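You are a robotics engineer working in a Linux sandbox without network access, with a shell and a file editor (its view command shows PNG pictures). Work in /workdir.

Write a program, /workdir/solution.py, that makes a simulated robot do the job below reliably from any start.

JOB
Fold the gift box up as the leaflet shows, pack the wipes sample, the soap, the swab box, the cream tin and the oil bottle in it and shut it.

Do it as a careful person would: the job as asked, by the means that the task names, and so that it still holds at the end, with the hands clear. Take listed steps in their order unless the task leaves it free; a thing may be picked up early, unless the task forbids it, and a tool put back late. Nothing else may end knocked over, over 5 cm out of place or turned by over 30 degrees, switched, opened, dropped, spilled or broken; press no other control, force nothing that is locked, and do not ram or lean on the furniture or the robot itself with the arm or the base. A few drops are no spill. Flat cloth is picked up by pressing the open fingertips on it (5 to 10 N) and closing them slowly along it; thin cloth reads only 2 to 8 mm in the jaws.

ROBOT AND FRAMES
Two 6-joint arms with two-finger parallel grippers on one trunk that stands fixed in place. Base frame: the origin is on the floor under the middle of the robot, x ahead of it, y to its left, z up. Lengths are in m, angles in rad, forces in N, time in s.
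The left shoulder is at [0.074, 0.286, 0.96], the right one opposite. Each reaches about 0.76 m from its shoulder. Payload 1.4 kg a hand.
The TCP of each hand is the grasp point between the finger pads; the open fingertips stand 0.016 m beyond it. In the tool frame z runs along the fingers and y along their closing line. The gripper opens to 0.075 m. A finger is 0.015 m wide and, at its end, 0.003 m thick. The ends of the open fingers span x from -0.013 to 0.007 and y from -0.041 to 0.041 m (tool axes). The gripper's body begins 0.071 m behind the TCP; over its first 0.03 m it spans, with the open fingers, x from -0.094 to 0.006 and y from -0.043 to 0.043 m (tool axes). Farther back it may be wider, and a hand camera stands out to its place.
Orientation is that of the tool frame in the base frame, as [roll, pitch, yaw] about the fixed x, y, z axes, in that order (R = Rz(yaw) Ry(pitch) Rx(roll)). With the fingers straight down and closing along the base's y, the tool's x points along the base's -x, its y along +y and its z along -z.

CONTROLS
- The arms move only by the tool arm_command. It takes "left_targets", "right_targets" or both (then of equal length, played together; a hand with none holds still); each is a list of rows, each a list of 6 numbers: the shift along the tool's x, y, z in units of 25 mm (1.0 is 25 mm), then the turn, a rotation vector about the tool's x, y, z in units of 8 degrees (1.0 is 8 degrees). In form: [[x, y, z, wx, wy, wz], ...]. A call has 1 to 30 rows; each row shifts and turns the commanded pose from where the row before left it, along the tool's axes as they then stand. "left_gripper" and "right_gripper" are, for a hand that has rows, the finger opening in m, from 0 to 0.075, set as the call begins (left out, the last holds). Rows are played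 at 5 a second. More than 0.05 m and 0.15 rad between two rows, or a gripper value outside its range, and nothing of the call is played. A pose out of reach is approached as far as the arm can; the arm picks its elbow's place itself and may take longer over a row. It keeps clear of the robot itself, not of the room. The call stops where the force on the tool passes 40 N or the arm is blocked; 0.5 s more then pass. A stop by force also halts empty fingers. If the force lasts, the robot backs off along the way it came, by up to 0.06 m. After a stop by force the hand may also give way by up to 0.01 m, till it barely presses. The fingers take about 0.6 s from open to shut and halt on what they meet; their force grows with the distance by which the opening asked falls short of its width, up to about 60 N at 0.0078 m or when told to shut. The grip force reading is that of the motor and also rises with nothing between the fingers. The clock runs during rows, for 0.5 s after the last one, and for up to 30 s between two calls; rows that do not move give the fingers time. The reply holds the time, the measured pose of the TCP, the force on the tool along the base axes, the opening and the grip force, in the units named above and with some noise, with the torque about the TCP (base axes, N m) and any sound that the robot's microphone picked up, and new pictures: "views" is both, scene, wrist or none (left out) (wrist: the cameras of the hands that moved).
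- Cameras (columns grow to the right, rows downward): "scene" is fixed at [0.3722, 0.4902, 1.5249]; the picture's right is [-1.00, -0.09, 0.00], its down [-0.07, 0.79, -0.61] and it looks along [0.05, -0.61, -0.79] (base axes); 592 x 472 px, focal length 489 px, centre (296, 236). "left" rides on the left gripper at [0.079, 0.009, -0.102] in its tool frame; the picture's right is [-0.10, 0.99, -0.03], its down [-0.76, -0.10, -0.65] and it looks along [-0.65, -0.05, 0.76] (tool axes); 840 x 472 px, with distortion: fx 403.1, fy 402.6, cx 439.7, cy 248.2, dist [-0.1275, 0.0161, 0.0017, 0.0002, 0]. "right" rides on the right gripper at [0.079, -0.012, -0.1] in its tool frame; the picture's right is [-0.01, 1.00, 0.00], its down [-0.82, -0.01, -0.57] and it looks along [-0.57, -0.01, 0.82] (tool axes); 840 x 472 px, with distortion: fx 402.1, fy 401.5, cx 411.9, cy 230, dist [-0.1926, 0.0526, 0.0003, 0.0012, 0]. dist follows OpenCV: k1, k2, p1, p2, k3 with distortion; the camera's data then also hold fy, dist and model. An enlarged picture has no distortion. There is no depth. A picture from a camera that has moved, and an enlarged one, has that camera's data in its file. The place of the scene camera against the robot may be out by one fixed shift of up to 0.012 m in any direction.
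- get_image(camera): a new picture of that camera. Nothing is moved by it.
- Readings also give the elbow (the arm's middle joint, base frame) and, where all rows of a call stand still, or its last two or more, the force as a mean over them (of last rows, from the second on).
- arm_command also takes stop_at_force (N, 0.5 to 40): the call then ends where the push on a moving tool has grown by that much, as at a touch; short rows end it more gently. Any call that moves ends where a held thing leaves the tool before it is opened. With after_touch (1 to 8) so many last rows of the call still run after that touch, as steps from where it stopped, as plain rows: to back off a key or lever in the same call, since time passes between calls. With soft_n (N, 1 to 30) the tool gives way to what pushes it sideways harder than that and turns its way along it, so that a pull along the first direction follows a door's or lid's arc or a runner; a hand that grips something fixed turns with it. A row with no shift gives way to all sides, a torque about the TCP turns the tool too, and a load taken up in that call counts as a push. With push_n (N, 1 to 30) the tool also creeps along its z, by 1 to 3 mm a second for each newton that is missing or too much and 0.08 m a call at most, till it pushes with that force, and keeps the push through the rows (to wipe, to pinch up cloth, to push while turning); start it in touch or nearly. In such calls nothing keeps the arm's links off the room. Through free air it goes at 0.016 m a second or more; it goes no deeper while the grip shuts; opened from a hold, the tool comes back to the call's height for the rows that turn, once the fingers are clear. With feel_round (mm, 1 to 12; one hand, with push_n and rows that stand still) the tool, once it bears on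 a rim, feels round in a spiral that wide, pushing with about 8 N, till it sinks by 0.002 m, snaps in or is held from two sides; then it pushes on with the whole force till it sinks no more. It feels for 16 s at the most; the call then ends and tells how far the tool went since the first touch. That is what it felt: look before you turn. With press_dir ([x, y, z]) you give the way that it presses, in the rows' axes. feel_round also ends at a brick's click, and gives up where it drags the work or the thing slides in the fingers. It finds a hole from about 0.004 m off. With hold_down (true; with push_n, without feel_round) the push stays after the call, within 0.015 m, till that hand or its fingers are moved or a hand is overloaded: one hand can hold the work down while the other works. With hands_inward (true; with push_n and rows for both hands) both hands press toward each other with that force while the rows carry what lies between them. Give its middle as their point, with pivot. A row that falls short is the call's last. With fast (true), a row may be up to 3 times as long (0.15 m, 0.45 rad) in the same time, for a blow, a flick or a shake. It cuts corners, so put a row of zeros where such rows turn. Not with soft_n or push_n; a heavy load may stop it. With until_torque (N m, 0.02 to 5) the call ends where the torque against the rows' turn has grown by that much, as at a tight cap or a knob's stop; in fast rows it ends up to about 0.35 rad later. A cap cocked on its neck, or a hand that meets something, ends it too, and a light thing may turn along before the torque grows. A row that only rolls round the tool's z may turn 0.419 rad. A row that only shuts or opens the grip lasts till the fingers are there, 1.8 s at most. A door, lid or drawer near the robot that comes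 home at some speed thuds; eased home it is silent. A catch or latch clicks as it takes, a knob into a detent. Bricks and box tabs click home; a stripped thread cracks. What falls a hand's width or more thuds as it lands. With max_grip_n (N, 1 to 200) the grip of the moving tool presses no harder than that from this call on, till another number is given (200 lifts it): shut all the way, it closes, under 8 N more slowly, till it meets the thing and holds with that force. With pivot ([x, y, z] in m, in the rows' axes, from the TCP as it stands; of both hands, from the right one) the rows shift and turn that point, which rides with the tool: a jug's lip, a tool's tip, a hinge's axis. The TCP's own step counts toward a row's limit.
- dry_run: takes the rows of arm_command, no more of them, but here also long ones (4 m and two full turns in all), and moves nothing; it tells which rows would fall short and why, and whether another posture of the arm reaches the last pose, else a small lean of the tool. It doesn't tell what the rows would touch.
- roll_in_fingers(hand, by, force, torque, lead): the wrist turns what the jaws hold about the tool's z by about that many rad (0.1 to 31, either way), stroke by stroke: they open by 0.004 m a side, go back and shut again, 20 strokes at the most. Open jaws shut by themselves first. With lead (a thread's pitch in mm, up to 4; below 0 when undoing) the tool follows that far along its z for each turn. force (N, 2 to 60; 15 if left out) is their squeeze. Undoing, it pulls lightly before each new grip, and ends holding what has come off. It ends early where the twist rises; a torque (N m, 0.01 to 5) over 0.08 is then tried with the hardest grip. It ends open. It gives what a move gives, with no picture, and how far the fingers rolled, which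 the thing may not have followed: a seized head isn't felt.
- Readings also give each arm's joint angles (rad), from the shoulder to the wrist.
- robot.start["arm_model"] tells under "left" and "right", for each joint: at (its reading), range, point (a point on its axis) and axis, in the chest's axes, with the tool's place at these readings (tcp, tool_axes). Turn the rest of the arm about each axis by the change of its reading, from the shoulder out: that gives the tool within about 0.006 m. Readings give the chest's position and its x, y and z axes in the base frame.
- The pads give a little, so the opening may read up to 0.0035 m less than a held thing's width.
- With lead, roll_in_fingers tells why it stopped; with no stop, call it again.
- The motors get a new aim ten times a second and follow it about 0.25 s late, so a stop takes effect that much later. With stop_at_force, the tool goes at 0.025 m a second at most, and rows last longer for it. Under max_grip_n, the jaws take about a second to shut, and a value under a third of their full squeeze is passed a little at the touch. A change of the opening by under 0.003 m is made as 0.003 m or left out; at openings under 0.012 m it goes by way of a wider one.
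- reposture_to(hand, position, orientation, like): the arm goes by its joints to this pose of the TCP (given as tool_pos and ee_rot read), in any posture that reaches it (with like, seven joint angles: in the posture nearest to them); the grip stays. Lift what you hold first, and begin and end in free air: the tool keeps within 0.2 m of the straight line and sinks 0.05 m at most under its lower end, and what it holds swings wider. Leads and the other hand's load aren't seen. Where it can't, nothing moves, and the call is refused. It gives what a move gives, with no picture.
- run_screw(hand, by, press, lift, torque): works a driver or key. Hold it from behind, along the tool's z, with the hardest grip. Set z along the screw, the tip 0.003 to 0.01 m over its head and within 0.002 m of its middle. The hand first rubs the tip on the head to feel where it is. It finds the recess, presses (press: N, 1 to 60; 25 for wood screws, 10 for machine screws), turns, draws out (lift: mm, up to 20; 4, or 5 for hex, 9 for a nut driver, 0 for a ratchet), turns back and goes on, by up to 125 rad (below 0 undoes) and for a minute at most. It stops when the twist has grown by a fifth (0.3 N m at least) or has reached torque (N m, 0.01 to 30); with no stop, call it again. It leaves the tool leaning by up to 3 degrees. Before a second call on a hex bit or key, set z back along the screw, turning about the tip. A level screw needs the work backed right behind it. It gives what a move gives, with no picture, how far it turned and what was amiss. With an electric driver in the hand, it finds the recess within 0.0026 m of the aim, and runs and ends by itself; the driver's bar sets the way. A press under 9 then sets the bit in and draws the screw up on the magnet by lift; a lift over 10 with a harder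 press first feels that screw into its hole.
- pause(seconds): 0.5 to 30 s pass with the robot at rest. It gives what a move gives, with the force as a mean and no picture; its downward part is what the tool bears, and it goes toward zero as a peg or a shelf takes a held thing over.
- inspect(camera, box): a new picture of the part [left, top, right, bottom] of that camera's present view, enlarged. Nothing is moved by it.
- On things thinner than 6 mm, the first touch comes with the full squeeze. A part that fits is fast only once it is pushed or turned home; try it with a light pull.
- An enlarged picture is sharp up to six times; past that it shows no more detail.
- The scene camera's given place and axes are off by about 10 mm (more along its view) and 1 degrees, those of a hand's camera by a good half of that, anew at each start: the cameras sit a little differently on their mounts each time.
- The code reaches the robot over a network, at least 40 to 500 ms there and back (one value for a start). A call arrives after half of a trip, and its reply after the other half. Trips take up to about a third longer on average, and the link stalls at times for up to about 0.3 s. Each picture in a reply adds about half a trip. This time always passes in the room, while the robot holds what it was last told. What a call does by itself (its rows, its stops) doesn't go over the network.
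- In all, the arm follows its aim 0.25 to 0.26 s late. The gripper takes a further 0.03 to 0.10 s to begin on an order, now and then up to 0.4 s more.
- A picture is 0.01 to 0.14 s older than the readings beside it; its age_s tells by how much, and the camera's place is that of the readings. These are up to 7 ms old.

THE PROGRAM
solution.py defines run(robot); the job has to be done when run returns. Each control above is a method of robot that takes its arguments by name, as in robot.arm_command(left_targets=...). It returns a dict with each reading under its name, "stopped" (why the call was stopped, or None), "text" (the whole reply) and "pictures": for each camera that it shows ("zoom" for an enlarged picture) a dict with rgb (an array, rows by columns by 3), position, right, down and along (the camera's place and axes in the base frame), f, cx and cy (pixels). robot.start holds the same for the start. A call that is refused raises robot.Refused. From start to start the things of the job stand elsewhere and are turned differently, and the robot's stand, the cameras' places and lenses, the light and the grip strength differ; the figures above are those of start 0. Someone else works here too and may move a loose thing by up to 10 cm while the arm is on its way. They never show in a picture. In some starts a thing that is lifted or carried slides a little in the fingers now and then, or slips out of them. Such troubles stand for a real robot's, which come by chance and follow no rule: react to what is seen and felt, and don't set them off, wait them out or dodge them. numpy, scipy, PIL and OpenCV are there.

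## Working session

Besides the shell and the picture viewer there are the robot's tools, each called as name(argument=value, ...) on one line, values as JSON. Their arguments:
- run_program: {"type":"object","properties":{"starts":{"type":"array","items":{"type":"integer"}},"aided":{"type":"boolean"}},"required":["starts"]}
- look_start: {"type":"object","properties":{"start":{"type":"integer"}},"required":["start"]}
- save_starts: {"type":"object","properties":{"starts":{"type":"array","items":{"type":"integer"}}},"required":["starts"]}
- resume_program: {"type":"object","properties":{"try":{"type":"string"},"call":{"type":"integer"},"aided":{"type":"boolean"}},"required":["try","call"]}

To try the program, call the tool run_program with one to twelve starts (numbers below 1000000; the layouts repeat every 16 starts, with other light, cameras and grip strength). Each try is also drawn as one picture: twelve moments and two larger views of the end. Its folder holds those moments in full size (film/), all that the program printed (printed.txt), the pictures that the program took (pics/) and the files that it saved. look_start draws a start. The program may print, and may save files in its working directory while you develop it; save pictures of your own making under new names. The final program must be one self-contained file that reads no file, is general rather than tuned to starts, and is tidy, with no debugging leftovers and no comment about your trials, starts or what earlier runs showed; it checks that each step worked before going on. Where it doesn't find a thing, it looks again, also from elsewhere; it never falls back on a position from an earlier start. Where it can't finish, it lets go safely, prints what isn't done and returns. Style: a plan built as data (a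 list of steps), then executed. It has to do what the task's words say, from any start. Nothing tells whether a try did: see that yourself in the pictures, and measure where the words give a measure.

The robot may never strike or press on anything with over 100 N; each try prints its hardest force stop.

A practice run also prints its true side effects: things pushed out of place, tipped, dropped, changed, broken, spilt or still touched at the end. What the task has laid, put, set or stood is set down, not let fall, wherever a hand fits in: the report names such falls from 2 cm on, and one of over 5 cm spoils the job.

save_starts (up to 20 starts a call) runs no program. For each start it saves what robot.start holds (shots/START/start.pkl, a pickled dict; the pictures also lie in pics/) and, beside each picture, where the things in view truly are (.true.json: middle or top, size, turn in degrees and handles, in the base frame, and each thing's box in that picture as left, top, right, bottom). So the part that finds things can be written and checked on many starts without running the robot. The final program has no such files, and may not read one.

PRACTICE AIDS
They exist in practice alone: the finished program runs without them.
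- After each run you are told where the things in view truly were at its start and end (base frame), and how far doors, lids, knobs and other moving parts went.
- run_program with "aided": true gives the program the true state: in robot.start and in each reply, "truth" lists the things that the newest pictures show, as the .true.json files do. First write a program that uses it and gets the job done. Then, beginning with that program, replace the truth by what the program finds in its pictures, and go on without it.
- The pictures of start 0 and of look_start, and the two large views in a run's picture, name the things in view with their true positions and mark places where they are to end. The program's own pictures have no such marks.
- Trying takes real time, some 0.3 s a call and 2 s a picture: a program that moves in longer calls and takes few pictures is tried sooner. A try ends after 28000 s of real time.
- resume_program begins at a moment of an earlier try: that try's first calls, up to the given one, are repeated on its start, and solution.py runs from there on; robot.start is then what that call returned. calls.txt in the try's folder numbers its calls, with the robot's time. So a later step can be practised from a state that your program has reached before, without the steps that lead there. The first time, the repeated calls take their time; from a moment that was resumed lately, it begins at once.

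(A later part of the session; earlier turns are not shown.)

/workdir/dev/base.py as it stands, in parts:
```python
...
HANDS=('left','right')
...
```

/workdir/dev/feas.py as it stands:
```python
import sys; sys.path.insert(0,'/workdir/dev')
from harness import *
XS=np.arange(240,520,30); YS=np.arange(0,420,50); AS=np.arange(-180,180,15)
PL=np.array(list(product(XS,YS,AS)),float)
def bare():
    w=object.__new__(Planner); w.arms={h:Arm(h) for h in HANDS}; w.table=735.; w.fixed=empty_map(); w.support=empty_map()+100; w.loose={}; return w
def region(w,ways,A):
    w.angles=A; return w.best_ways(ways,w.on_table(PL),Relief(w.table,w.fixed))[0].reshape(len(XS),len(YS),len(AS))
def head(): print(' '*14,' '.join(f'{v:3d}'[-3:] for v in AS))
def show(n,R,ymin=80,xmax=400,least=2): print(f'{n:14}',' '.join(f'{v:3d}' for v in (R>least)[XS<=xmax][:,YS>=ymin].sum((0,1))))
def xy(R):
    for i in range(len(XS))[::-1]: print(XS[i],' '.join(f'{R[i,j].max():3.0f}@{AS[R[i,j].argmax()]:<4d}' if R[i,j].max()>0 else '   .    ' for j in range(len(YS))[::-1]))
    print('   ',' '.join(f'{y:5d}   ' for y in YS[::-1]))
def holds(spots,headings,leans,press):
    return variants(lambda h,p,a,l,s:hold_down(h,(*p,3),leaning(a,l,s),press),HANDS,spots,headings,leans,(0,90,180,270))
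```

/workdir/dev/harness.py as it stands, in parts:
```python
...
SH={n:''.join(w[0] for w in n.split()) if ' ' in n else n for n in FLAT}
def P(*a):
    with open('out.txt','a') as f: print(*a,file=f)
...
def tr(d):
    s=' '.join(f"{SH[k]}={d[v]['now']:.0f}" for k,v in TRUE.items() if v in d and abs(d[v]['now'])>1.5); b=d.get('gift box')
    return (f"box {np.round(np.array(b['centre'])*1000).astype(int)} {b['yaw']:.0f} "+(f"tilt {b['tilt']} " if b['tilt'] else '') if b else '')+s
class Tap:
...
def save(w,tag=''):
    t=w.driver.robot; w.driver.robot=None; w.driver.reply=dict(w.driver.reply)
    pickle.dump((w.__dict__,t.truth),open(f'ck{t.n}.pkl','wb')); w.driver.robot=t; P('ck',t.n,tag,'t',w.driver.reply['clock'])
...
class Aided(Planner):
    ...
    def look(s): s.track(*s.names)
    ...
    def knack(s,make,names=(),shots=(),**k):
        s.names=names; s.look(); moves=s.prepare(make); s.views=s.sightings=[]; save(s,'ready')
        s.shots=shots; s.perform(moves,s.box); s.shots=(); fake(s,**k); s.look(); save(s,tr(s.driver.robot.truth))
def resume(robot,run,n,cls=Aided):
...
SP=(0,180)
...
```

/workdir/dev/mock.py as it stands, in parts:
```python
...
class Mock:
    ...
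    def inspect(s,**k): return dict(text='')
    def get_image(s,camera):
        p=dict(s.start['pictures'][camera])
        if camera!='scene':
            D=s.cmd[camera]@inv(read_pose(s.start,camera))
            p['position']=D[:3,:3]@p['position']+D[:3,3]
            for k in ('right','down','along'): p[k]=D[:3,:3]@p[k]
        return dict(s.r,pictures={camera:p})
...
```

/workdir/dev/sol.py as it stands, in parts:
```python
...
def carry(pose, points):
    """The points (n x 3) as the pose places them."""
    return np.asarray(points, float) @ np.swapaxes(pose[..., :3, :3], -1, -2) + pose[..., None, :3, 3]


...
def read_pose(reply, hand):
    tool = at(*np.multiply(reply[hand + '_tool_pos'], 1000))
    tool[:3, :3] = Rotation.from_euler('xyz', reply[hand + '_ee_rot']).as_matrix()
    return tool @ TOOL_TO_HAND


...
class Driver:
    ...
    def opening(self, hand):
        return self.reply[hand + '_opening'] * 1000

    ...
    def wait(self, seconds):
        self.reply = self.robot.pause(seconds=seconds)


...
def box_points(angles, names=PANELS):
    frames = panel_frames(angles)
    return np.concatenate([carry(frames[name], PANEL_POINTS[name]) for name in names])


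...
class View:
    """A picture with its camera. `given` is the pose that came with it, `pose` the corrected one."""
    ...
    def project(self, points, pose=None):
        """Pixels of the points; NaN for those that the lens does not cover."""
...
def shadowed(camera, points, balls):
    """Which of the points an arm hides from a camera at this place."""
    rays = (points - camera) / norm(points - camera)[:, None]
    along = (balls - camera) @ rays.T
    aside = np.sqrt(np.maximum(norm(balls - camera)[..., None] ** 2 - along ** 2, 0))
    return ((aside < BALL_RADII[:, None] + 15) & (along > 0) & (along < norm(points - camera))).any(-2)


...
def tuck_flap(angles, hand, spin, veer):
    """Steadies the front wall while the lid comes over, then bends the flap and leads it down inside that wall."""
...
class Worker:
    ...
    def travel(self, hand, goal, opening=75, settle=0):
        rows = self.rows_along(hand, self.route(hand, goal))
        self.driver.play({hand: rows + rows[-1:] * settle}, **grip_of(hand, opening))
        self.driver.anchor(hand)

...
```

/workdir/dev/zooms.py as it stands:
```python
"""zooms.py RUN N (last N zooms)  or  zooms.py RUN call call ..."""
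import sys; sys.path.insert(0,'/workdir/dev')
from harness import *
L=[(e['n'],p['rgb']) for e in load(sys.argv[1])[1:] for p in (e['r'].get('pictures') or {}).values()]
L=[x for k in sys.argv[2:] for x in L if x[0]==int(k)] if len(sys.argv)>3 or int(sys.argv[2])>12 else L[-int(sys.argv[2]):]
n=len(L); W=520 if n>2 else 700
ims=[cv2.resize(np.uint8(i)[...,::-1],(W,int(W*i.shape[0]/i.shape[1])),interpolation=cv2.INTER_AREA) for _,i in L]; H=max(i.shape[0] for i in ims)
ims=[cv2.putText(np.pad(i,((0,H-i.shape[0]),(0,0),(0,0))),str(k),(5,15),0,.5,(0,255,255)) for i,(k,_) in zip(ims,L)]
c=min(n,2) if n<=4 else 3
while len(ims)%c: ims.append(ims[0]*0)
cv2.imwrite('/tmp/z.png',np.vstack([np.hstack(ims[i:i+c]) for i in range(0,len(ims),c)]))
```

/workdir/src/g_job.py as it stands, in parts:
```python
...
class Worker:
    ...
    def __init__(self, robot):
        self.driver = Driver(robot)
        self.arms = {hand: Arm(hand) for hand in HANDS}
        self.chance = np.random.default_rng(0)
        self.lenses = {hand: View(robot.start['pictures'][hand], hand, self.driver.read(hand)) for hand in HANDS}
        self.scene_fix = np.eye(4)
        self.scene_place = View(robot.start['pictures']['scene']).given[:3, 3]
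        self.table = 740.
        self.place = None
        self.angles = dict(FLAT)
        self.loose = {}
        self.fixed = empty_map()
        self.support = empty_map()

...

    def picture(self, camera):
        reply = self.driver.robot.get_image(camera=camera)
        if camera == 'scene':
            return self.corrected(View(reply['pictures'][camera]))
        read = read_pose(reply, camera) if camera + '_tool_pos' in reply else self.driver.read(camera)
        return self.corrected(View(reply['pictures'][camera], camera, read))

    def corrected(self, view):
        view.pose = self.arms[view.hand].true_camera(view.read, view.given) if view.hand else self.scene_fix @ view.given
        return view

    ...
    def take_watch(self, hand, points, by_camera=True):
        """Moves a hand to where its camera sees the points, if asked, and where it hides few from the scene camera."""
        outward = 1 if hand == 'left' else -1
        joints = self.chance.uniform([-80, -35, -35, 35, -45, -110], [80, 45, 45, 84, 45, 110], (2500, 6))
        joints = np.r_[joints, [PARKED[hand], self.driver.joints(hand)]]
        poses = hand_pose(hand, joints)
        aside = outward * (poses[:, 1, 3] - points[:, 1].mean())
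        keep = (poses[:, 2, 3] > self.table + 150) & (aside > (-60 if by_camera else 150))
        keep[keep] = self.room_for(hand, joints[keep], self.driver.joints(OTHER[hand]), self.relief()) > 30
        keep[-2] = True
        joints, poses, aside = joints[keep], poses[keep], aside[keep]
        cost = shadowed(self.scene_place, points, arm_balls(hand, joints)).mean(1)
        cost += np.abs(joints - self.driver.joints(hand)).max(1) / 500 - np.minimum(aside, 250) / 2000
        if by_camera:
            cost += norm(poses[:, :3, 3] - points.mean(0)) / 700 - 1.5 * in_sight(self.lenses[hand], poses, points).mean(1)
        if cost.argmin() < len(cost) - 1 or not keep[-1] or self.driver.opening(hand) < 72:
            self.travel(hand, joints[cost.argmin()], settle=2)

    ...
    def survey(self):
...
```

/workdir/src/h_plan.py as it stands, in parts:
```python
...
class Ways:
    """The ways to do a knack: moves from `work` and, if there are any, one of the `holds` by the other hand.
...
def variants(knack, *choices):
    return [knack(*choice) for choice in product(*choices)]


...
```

View /tmp/z.png

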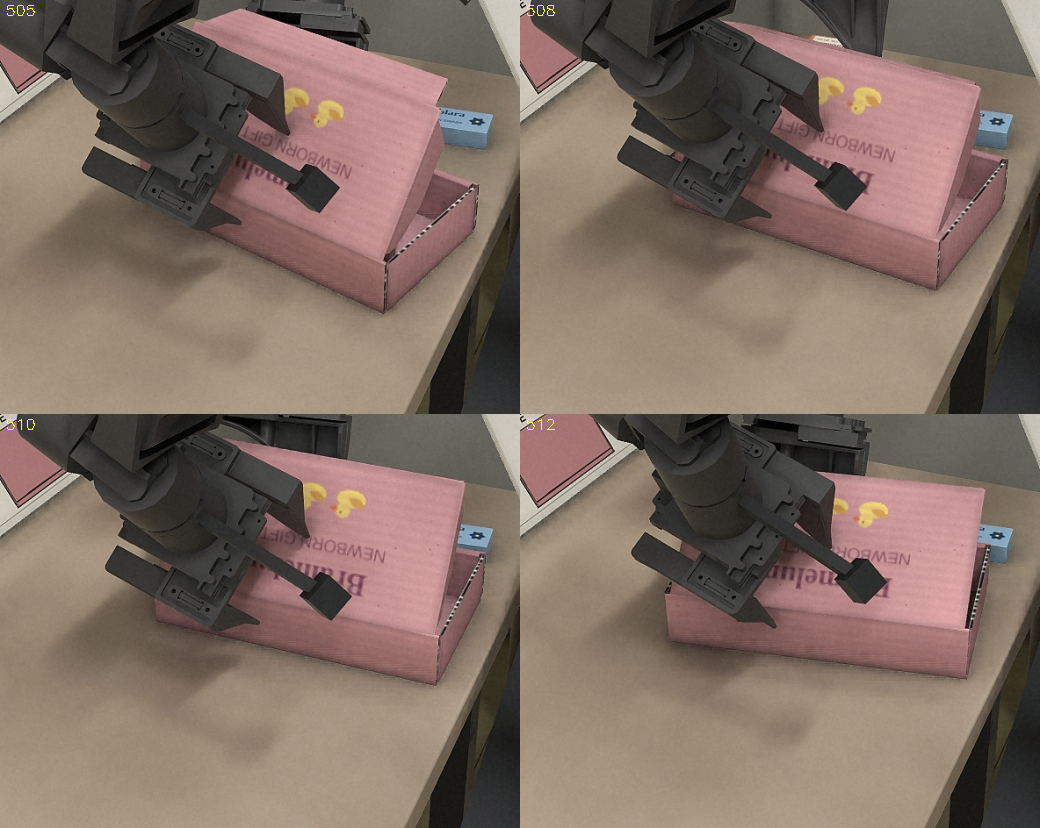

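```bash
cd /workdir
cat > solution.py <<'E'
import sys; sys.path.insert(0,'/workdir/dev')
from feas import *
def run(robot):
    w=resume(robot,'065_start11',497)
    B=('back wall','lid','flap','left wing','right wing')
    ST=[(0,0),(0,30),(180,0),(180,-30),(90,-30),(90,0),(90,30)]
    w.knack(lambda A:Ways(variants(partial(shut_lid,A),HANDS,SP,(-15,0,15)),[tuck_flap(A,h,*s) for h in HANDS for s in ST],moved='back wall',turns='whhwhhbbb'),names=B,shots=(3,5,6,7,8,9),bw=90,lid=90)
    w.travel('left',PARKED['left']); w.travel('right',PARKED['right']); w.driver.wait(20); w.look(); P(tr(w.driver.robot.truth))
E
python dev/mock.py 11 | cut -c1-80
```

```text
ok 15 calls 93 s
ck 497 ready t 1173.5
ck 512 box [356  36 733] -23 fw=89 wt=85 iw=94 bw=46 flap=62 ls=90 lfe=90 lbe=92
box [356  36 733] -23 fw=89 wt=85 iw=94 bw=46 flap=62 ls=90 lfe=90 lbe=92 lw=99 
```

resume_program(try="065_start11", call=497, aided=true)

```text
start 11: the program ran to its end; ended at 1268 s after 33 calls; force stops 0; side effects: none; picture: runs/066_start11/film.png
truly, at the start (base frame, m): gift box middle [0.465, 0.118, 0.733], turned 4.0 degrees; wipes sample middle [0.37, -0.156, 0.742], turned -147.0 degrees; gift box inside top [0.465, 0.12, 0.734], turned 4.0 degrees; soap middle [0.539, -0.197, 0.741], turned 61.0 degrees; swab box middle [0.269, -0.135, 0.74], turned -178.0 degrees; cream tin middle [0.5, -0.087, 0.74], turned 157.0 degrees; oil bottle middle [0.271, 0.061, 0.74], turned -46.0 degrees; gift box left side middle [0.322, 0.107, 0.733], turned to -0.0 degrees (shut 90.0, open 0.0); gift box left front ear middle [0.329, 0.018, 0.733], turned to -0.0 degrees (shut 90.0, open 0.0); gift box left back ear middle [0.315, 0.193, 0.733], turned to 0.0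 degrees (shut 90.0, open 0.0); gift box front wall middle [0.472, 0.031, 0.733], turned to -0.1 degrees (shut 90.0, open 0.0); gift box back wall middle [0.459, 0.204, 0.733], turned to -0.0 degrees (shut 90.0, open 0.0); gift box wall top middle [0.474, 0.006, 0.733], turned to 0.0 degrees (shut 90.0, open 0.0); gift box left lid wing middle [0.319, 0.278, 0.733], turned to 0.0 degrees (shut 90.0, open 0.0); gift box inner wall middle [0.476, -0.02, 0.733], turned to 0.0 degrees (shut 90.0, open 0.0); gift box lid middle [0.452, 0.286, 0.733], turned to 0.1 degrees (shut 90.0, open 0.0)
truly, at the end (base frame, m): wipes sample middle [0.37, -0.156, 0.742], turned -147.0 degrees; swab box middle [0.269, -0.135, 0.74], turned -178.0 degrees; oil bottle middle [0.444, -0.236, 0.74], turned 0.0 degrees; tub nozzle middle [0.412, 0.508, 0.744], turned -115.0 degrees
truly, parts that move: gift box left side turns from 90 (shut) to 0 (open) degrees: -0 at the start, -0 to 89.8 on the way, 89.8 at the end; gift box left front ear turns from 90 (shut) to 0 (open) degrees: -0 at the start, -0 to -0 on the way, -0 at the end; gift box left back ear turns from 90 (shut) to 0 (open) degrees: 0 at the start, 0 to 93.6 on the way, 89.4 at the end; gift box front wall turns from 90 (shut) to 0 (open) degrees: -0.1 at the start, -0.1 to 90.6 on the way, 89.4 at the end; gift box back wall turns from 90 (shut) to 0 (open) degrees: -0 at the start, -0 to 90.7 on the way, 87.4 at the end; gift box wall top turns from 90 (shut) to 0 (open) degrees: 0 at the start, 0 to 86.2 on the way, 85.4 at the end; gift box left lid wing turns from 90 (shut) to 0 (open) degrees: 0 at the start, 0 to 98.6 on the way, 97 at the end; gift box inner wall turns from 90 (shut) to 0 (open) degrees: 0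 at the start, 0 to 94.4 on the way, 93.7 at the end
```

```bash
cd /workdir && dev/o 1
```

```text
== 066_start11
ck 500 ready t 1173.5
504 2 r d[-1 -7 -3] 1deg F [-1 3 -14] o0.0 g44 wt=85 iw=94 bw=46 flap=62 lw=99 rw=98 (356, 36, 733, -23, 0)
507 3 l d[-3 1 -5] 0deg F [0 -2 -2] o75.0 g0 bw=91 lid=65 lbe=94 rbe=94
509 4 r d[1 1 1] 0deg F [-1 -1 1] o0.0 g44
510 5 r d[-2 -2 2] 0deg F [0 0 -1] o0.0 g44
512 6 l d[-6 -6 -3] 1deg F [1 -8 -3] o75.0 g1 bw=84 lid=72 flap=94 (351, 32, 733, -21, 0)
512 6 r d[-2 -4 5] 1deg F [-1 10 -3] o0.0 g44
514 7 l d[-6 -5 -1] 1deg F [2 -8 -4] o75.0 g0 bw=87 lid=87 flap=102 lw=97 (353, 34, 733, -21, 1)
514 7 r d[-1 -2 8] 1deg F [0 8 -2] o0.0 g44
516 8 l d[-6 -2 -2] 1deg F [0 0 -3] o75.0 g0 flap=90 (350, 29, 733, -22, 0)
516 8 r d[0 1 1] 0deg F [-1 0 1] o0.0 g44
519 9 l d[-7 -3 -6] 3deg F [0 -1 -16] o75.0 g0 lid=96 flap=84
521 10 l d[-2 -1 -2] 0deg F [0 0 0] o75.0 g0
ck 524 box [350 30 733] -22 wt=85 iw=94 bw=87 lid=96 flap=84 lw=97 rw=96 t 1238.6
box [350 30 733] -22 wt=85 iw=94 bw=87 lid=96 flap=84 lw=97 rw=96
```

```bash
cd /workdir
python dev/zooms.py 066 511 513 515 522
cat > /tmp/f1.py <<'E'
import sys; sys.path.insert(0,'/workdir/dev')
from feas import *
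w=bare(); head()
for side in ('left','right'):
    ears=[f'{side} front ear',f'{side} back ear']
    for e in ears:
        A=dict(FLAT); N=region(w,Ways(variants(partial(nip_ear,A,e),HANDS,SP)),A)
        A[e]=17; L=region(w,Ways(variants(partial(lever_side,A,e,top=55),HANDS,SP)),A)
        show('nip '+SH[e],N,0,480); show('lev '+SH[e],L,0,480)
    A[side+' side']=24; C=region(w,Ways(variants(partial(clamp_over,A,side+' side',goal=133,moment=220,press=3,wait=22),HANDS,SP,[35],(-15,0,15)),moved=side+' side'),A); show('clamp '+side,C,0,480)
E
python /tmp/f1.py; grep -n "lever_side\|nip_ear\|clamp_over" runs/04[01]*/solution.py 2>/dev/null | cut -c1-260; ls runs/041*/ | head -20
```

```text
               180 165 150 135 120 105 -90 -75 -60 -45 -30 -15   0  15  30  45  60  75  90 105 120 135 150 165
nip lfe         32  33  34  39  34  34  35  37  33  20  18  18  16  18  22  30  39  50  53  53  41  38  36  32
lev lfe         60  56  62  63  49  46  30  19  18   9   8   7   3   4  11  21  31  40  39  37  37  42  44  51
nip lbe         30  33  36  42  50  57  62  57  44  32  23  18  18  16  18  17  30  29  27  32  27  34  30  28
lev lbe         49  45  40  39  43  43  40  37  28  18  12   5   6  10  11  22  26  25  30  39  50  56  55  53
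clamp left       0   0   9  17  34  46  57  52  39  23   6   0   0   0   6  22  30  31  34  27  23  17   8   0
nip rfe         18  18  17  17  29  29  25  27  28  35  33  32  30  33  38  43  50  57  60  57  45  34  24  22
lev rfe          6  10  12  13  26  25  30  40  42  57  55  48  50  45  38  38  40  42  40  37  27  18  12   5
nip rbe         15  14  19  29  39  51  53  52  41  37  35  32  31  31  33  37  33  39  36  37  33  20  18  13
lev rbe          3   4  13  24  32  40  39  39  39  42  46  51  58  59  63  62  55  45  30  19  17  16   6   7
clamp right      0   0   6  22  30  31  34  27  23  17   8   0   0   0   9  17  34  46  57  52  39  23   6   0
runs/040_start11/solution.py:6:    auto(w,lambda h,s,t:nip_ear(w.angles,ear,h,t)+lever_side(w.angles,ear,h,s,64),HANDS,SP,SP,run=False,**k)
runs/040_start11/solution.py:7:    auto(w,lambda h,s:nip_ear(w.angles,ear,h,s),HANDS,SP,**k)
runs/040_start11/solution.py:8:    auto(w,lambda h,s:lever_side(w.angles,ear,h,s,64),HANDS,SP,**k); fake(w,rs=35)
runs/040_start11/solution.py:9:    auto(w,lambda h,s,t:clamp_over(w.angles,S,h,s,133,220,22,15,t),HANDS,SP,TI,**k); fake(w,rs=80)
runs/041_start11/solution.py:6:    auto(w,lambda h,s:lever_side(w.angles,ear,h,s,64),HANDS,SP,**k); fake(w,rs=35)
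runs/041_start11/solution.py:7:    auto(w,lambda h,s,t:clamp_over(w.angles,S,h,s,133,220,22,15,t),HANDS,SP,TI,**k); fake(w,rs=80)
calls.txt
ck112.pkl
ck118.pkl
ck127.pkl
ck136.pkl
ck146.pkl
film
film.png
log.pkl
out.txt
pics
printed.txt
solution.py
```

View /tmp/z.png

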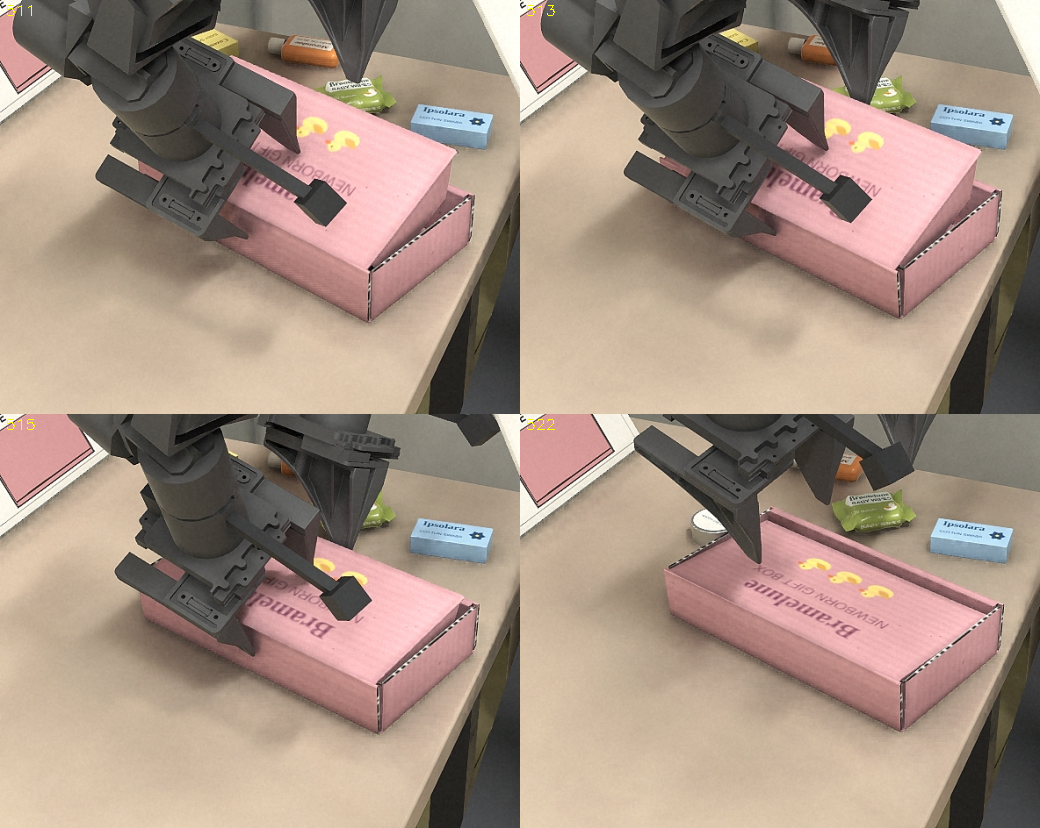

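```bash
cd /workdir && python - <<'P'
s=open('src/g_job.py').read()
s=s.replace("        self.scene_place = View(robot.start['pictures']['scene']).given[:3, 3]\n","        self.scene = View(robot.start['pictures']['scene'])\n")
s=s.replace("shadowed(self.scene_place,","shadowed(self.scene.given[:3, 3],")
a=s.index("    def picture("); b=s.index("    def corrected(")
s=s[:a]+'''    def picture(self, camera, points=None):
        """A new view; that of the scene camera is enlarged to the points, if there are any."""
        if camera in HANDS:
            reply = self.driver.robot.get_image(camera=camera)
            read = read_pose(reply, camera) if camera + '_tool_pos' in reply else self.driver.read(camera)
            view = View(reply['pictures'][camera], camera, read)
        elif points is None:
            view = View(self.driver.robot.get_image(camera=camera)['pictures'][camera])
        else:
            pixels, size = self.corrected(self.scene).project(points), np.array(self.scene.rgb.shape[1::-1])
            low = np.clip(np.nanmin(pixels, 0) - 25, 0, size - 60)
            box = np.r_[low, np.clip(np.nanmax(pixels, 0) + 25, low + 60, size)]
            view = View(self.driver.robot.inspect(camera=camera, box=box.astype(int).tolist())['pictures']['zoom'])
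        view.hands = {hand: (self.driver.read(hand), self.driver.opening(hand)) for hand in HANDS}
        return self.corrected(view)

'''+s[b:]
open('src/g_job.py','w').write(s)
P
dev/build
cat > solution.py <<'E'
import sys; sys.path.insert(0,'/workdir/dev')
from feas import *
def run(robot):
    w=Aided(Tap(robot)); t=time.time()
    w.survey(); P('survey',w.place,w.table,len(w.sightings),len(w.views),time.time()-t)
    pts=carry(w.box,box_points(w.angles))
    for h in HANDS: w.take_watch(h,pts[::7])
    w.last=[w.picture('scene',pts),w.picture('scene'),w.picture('left'),w.picture('right')]
    save(w,tr(w.driver.robot.truth))
E

```

```text
(no output)
```

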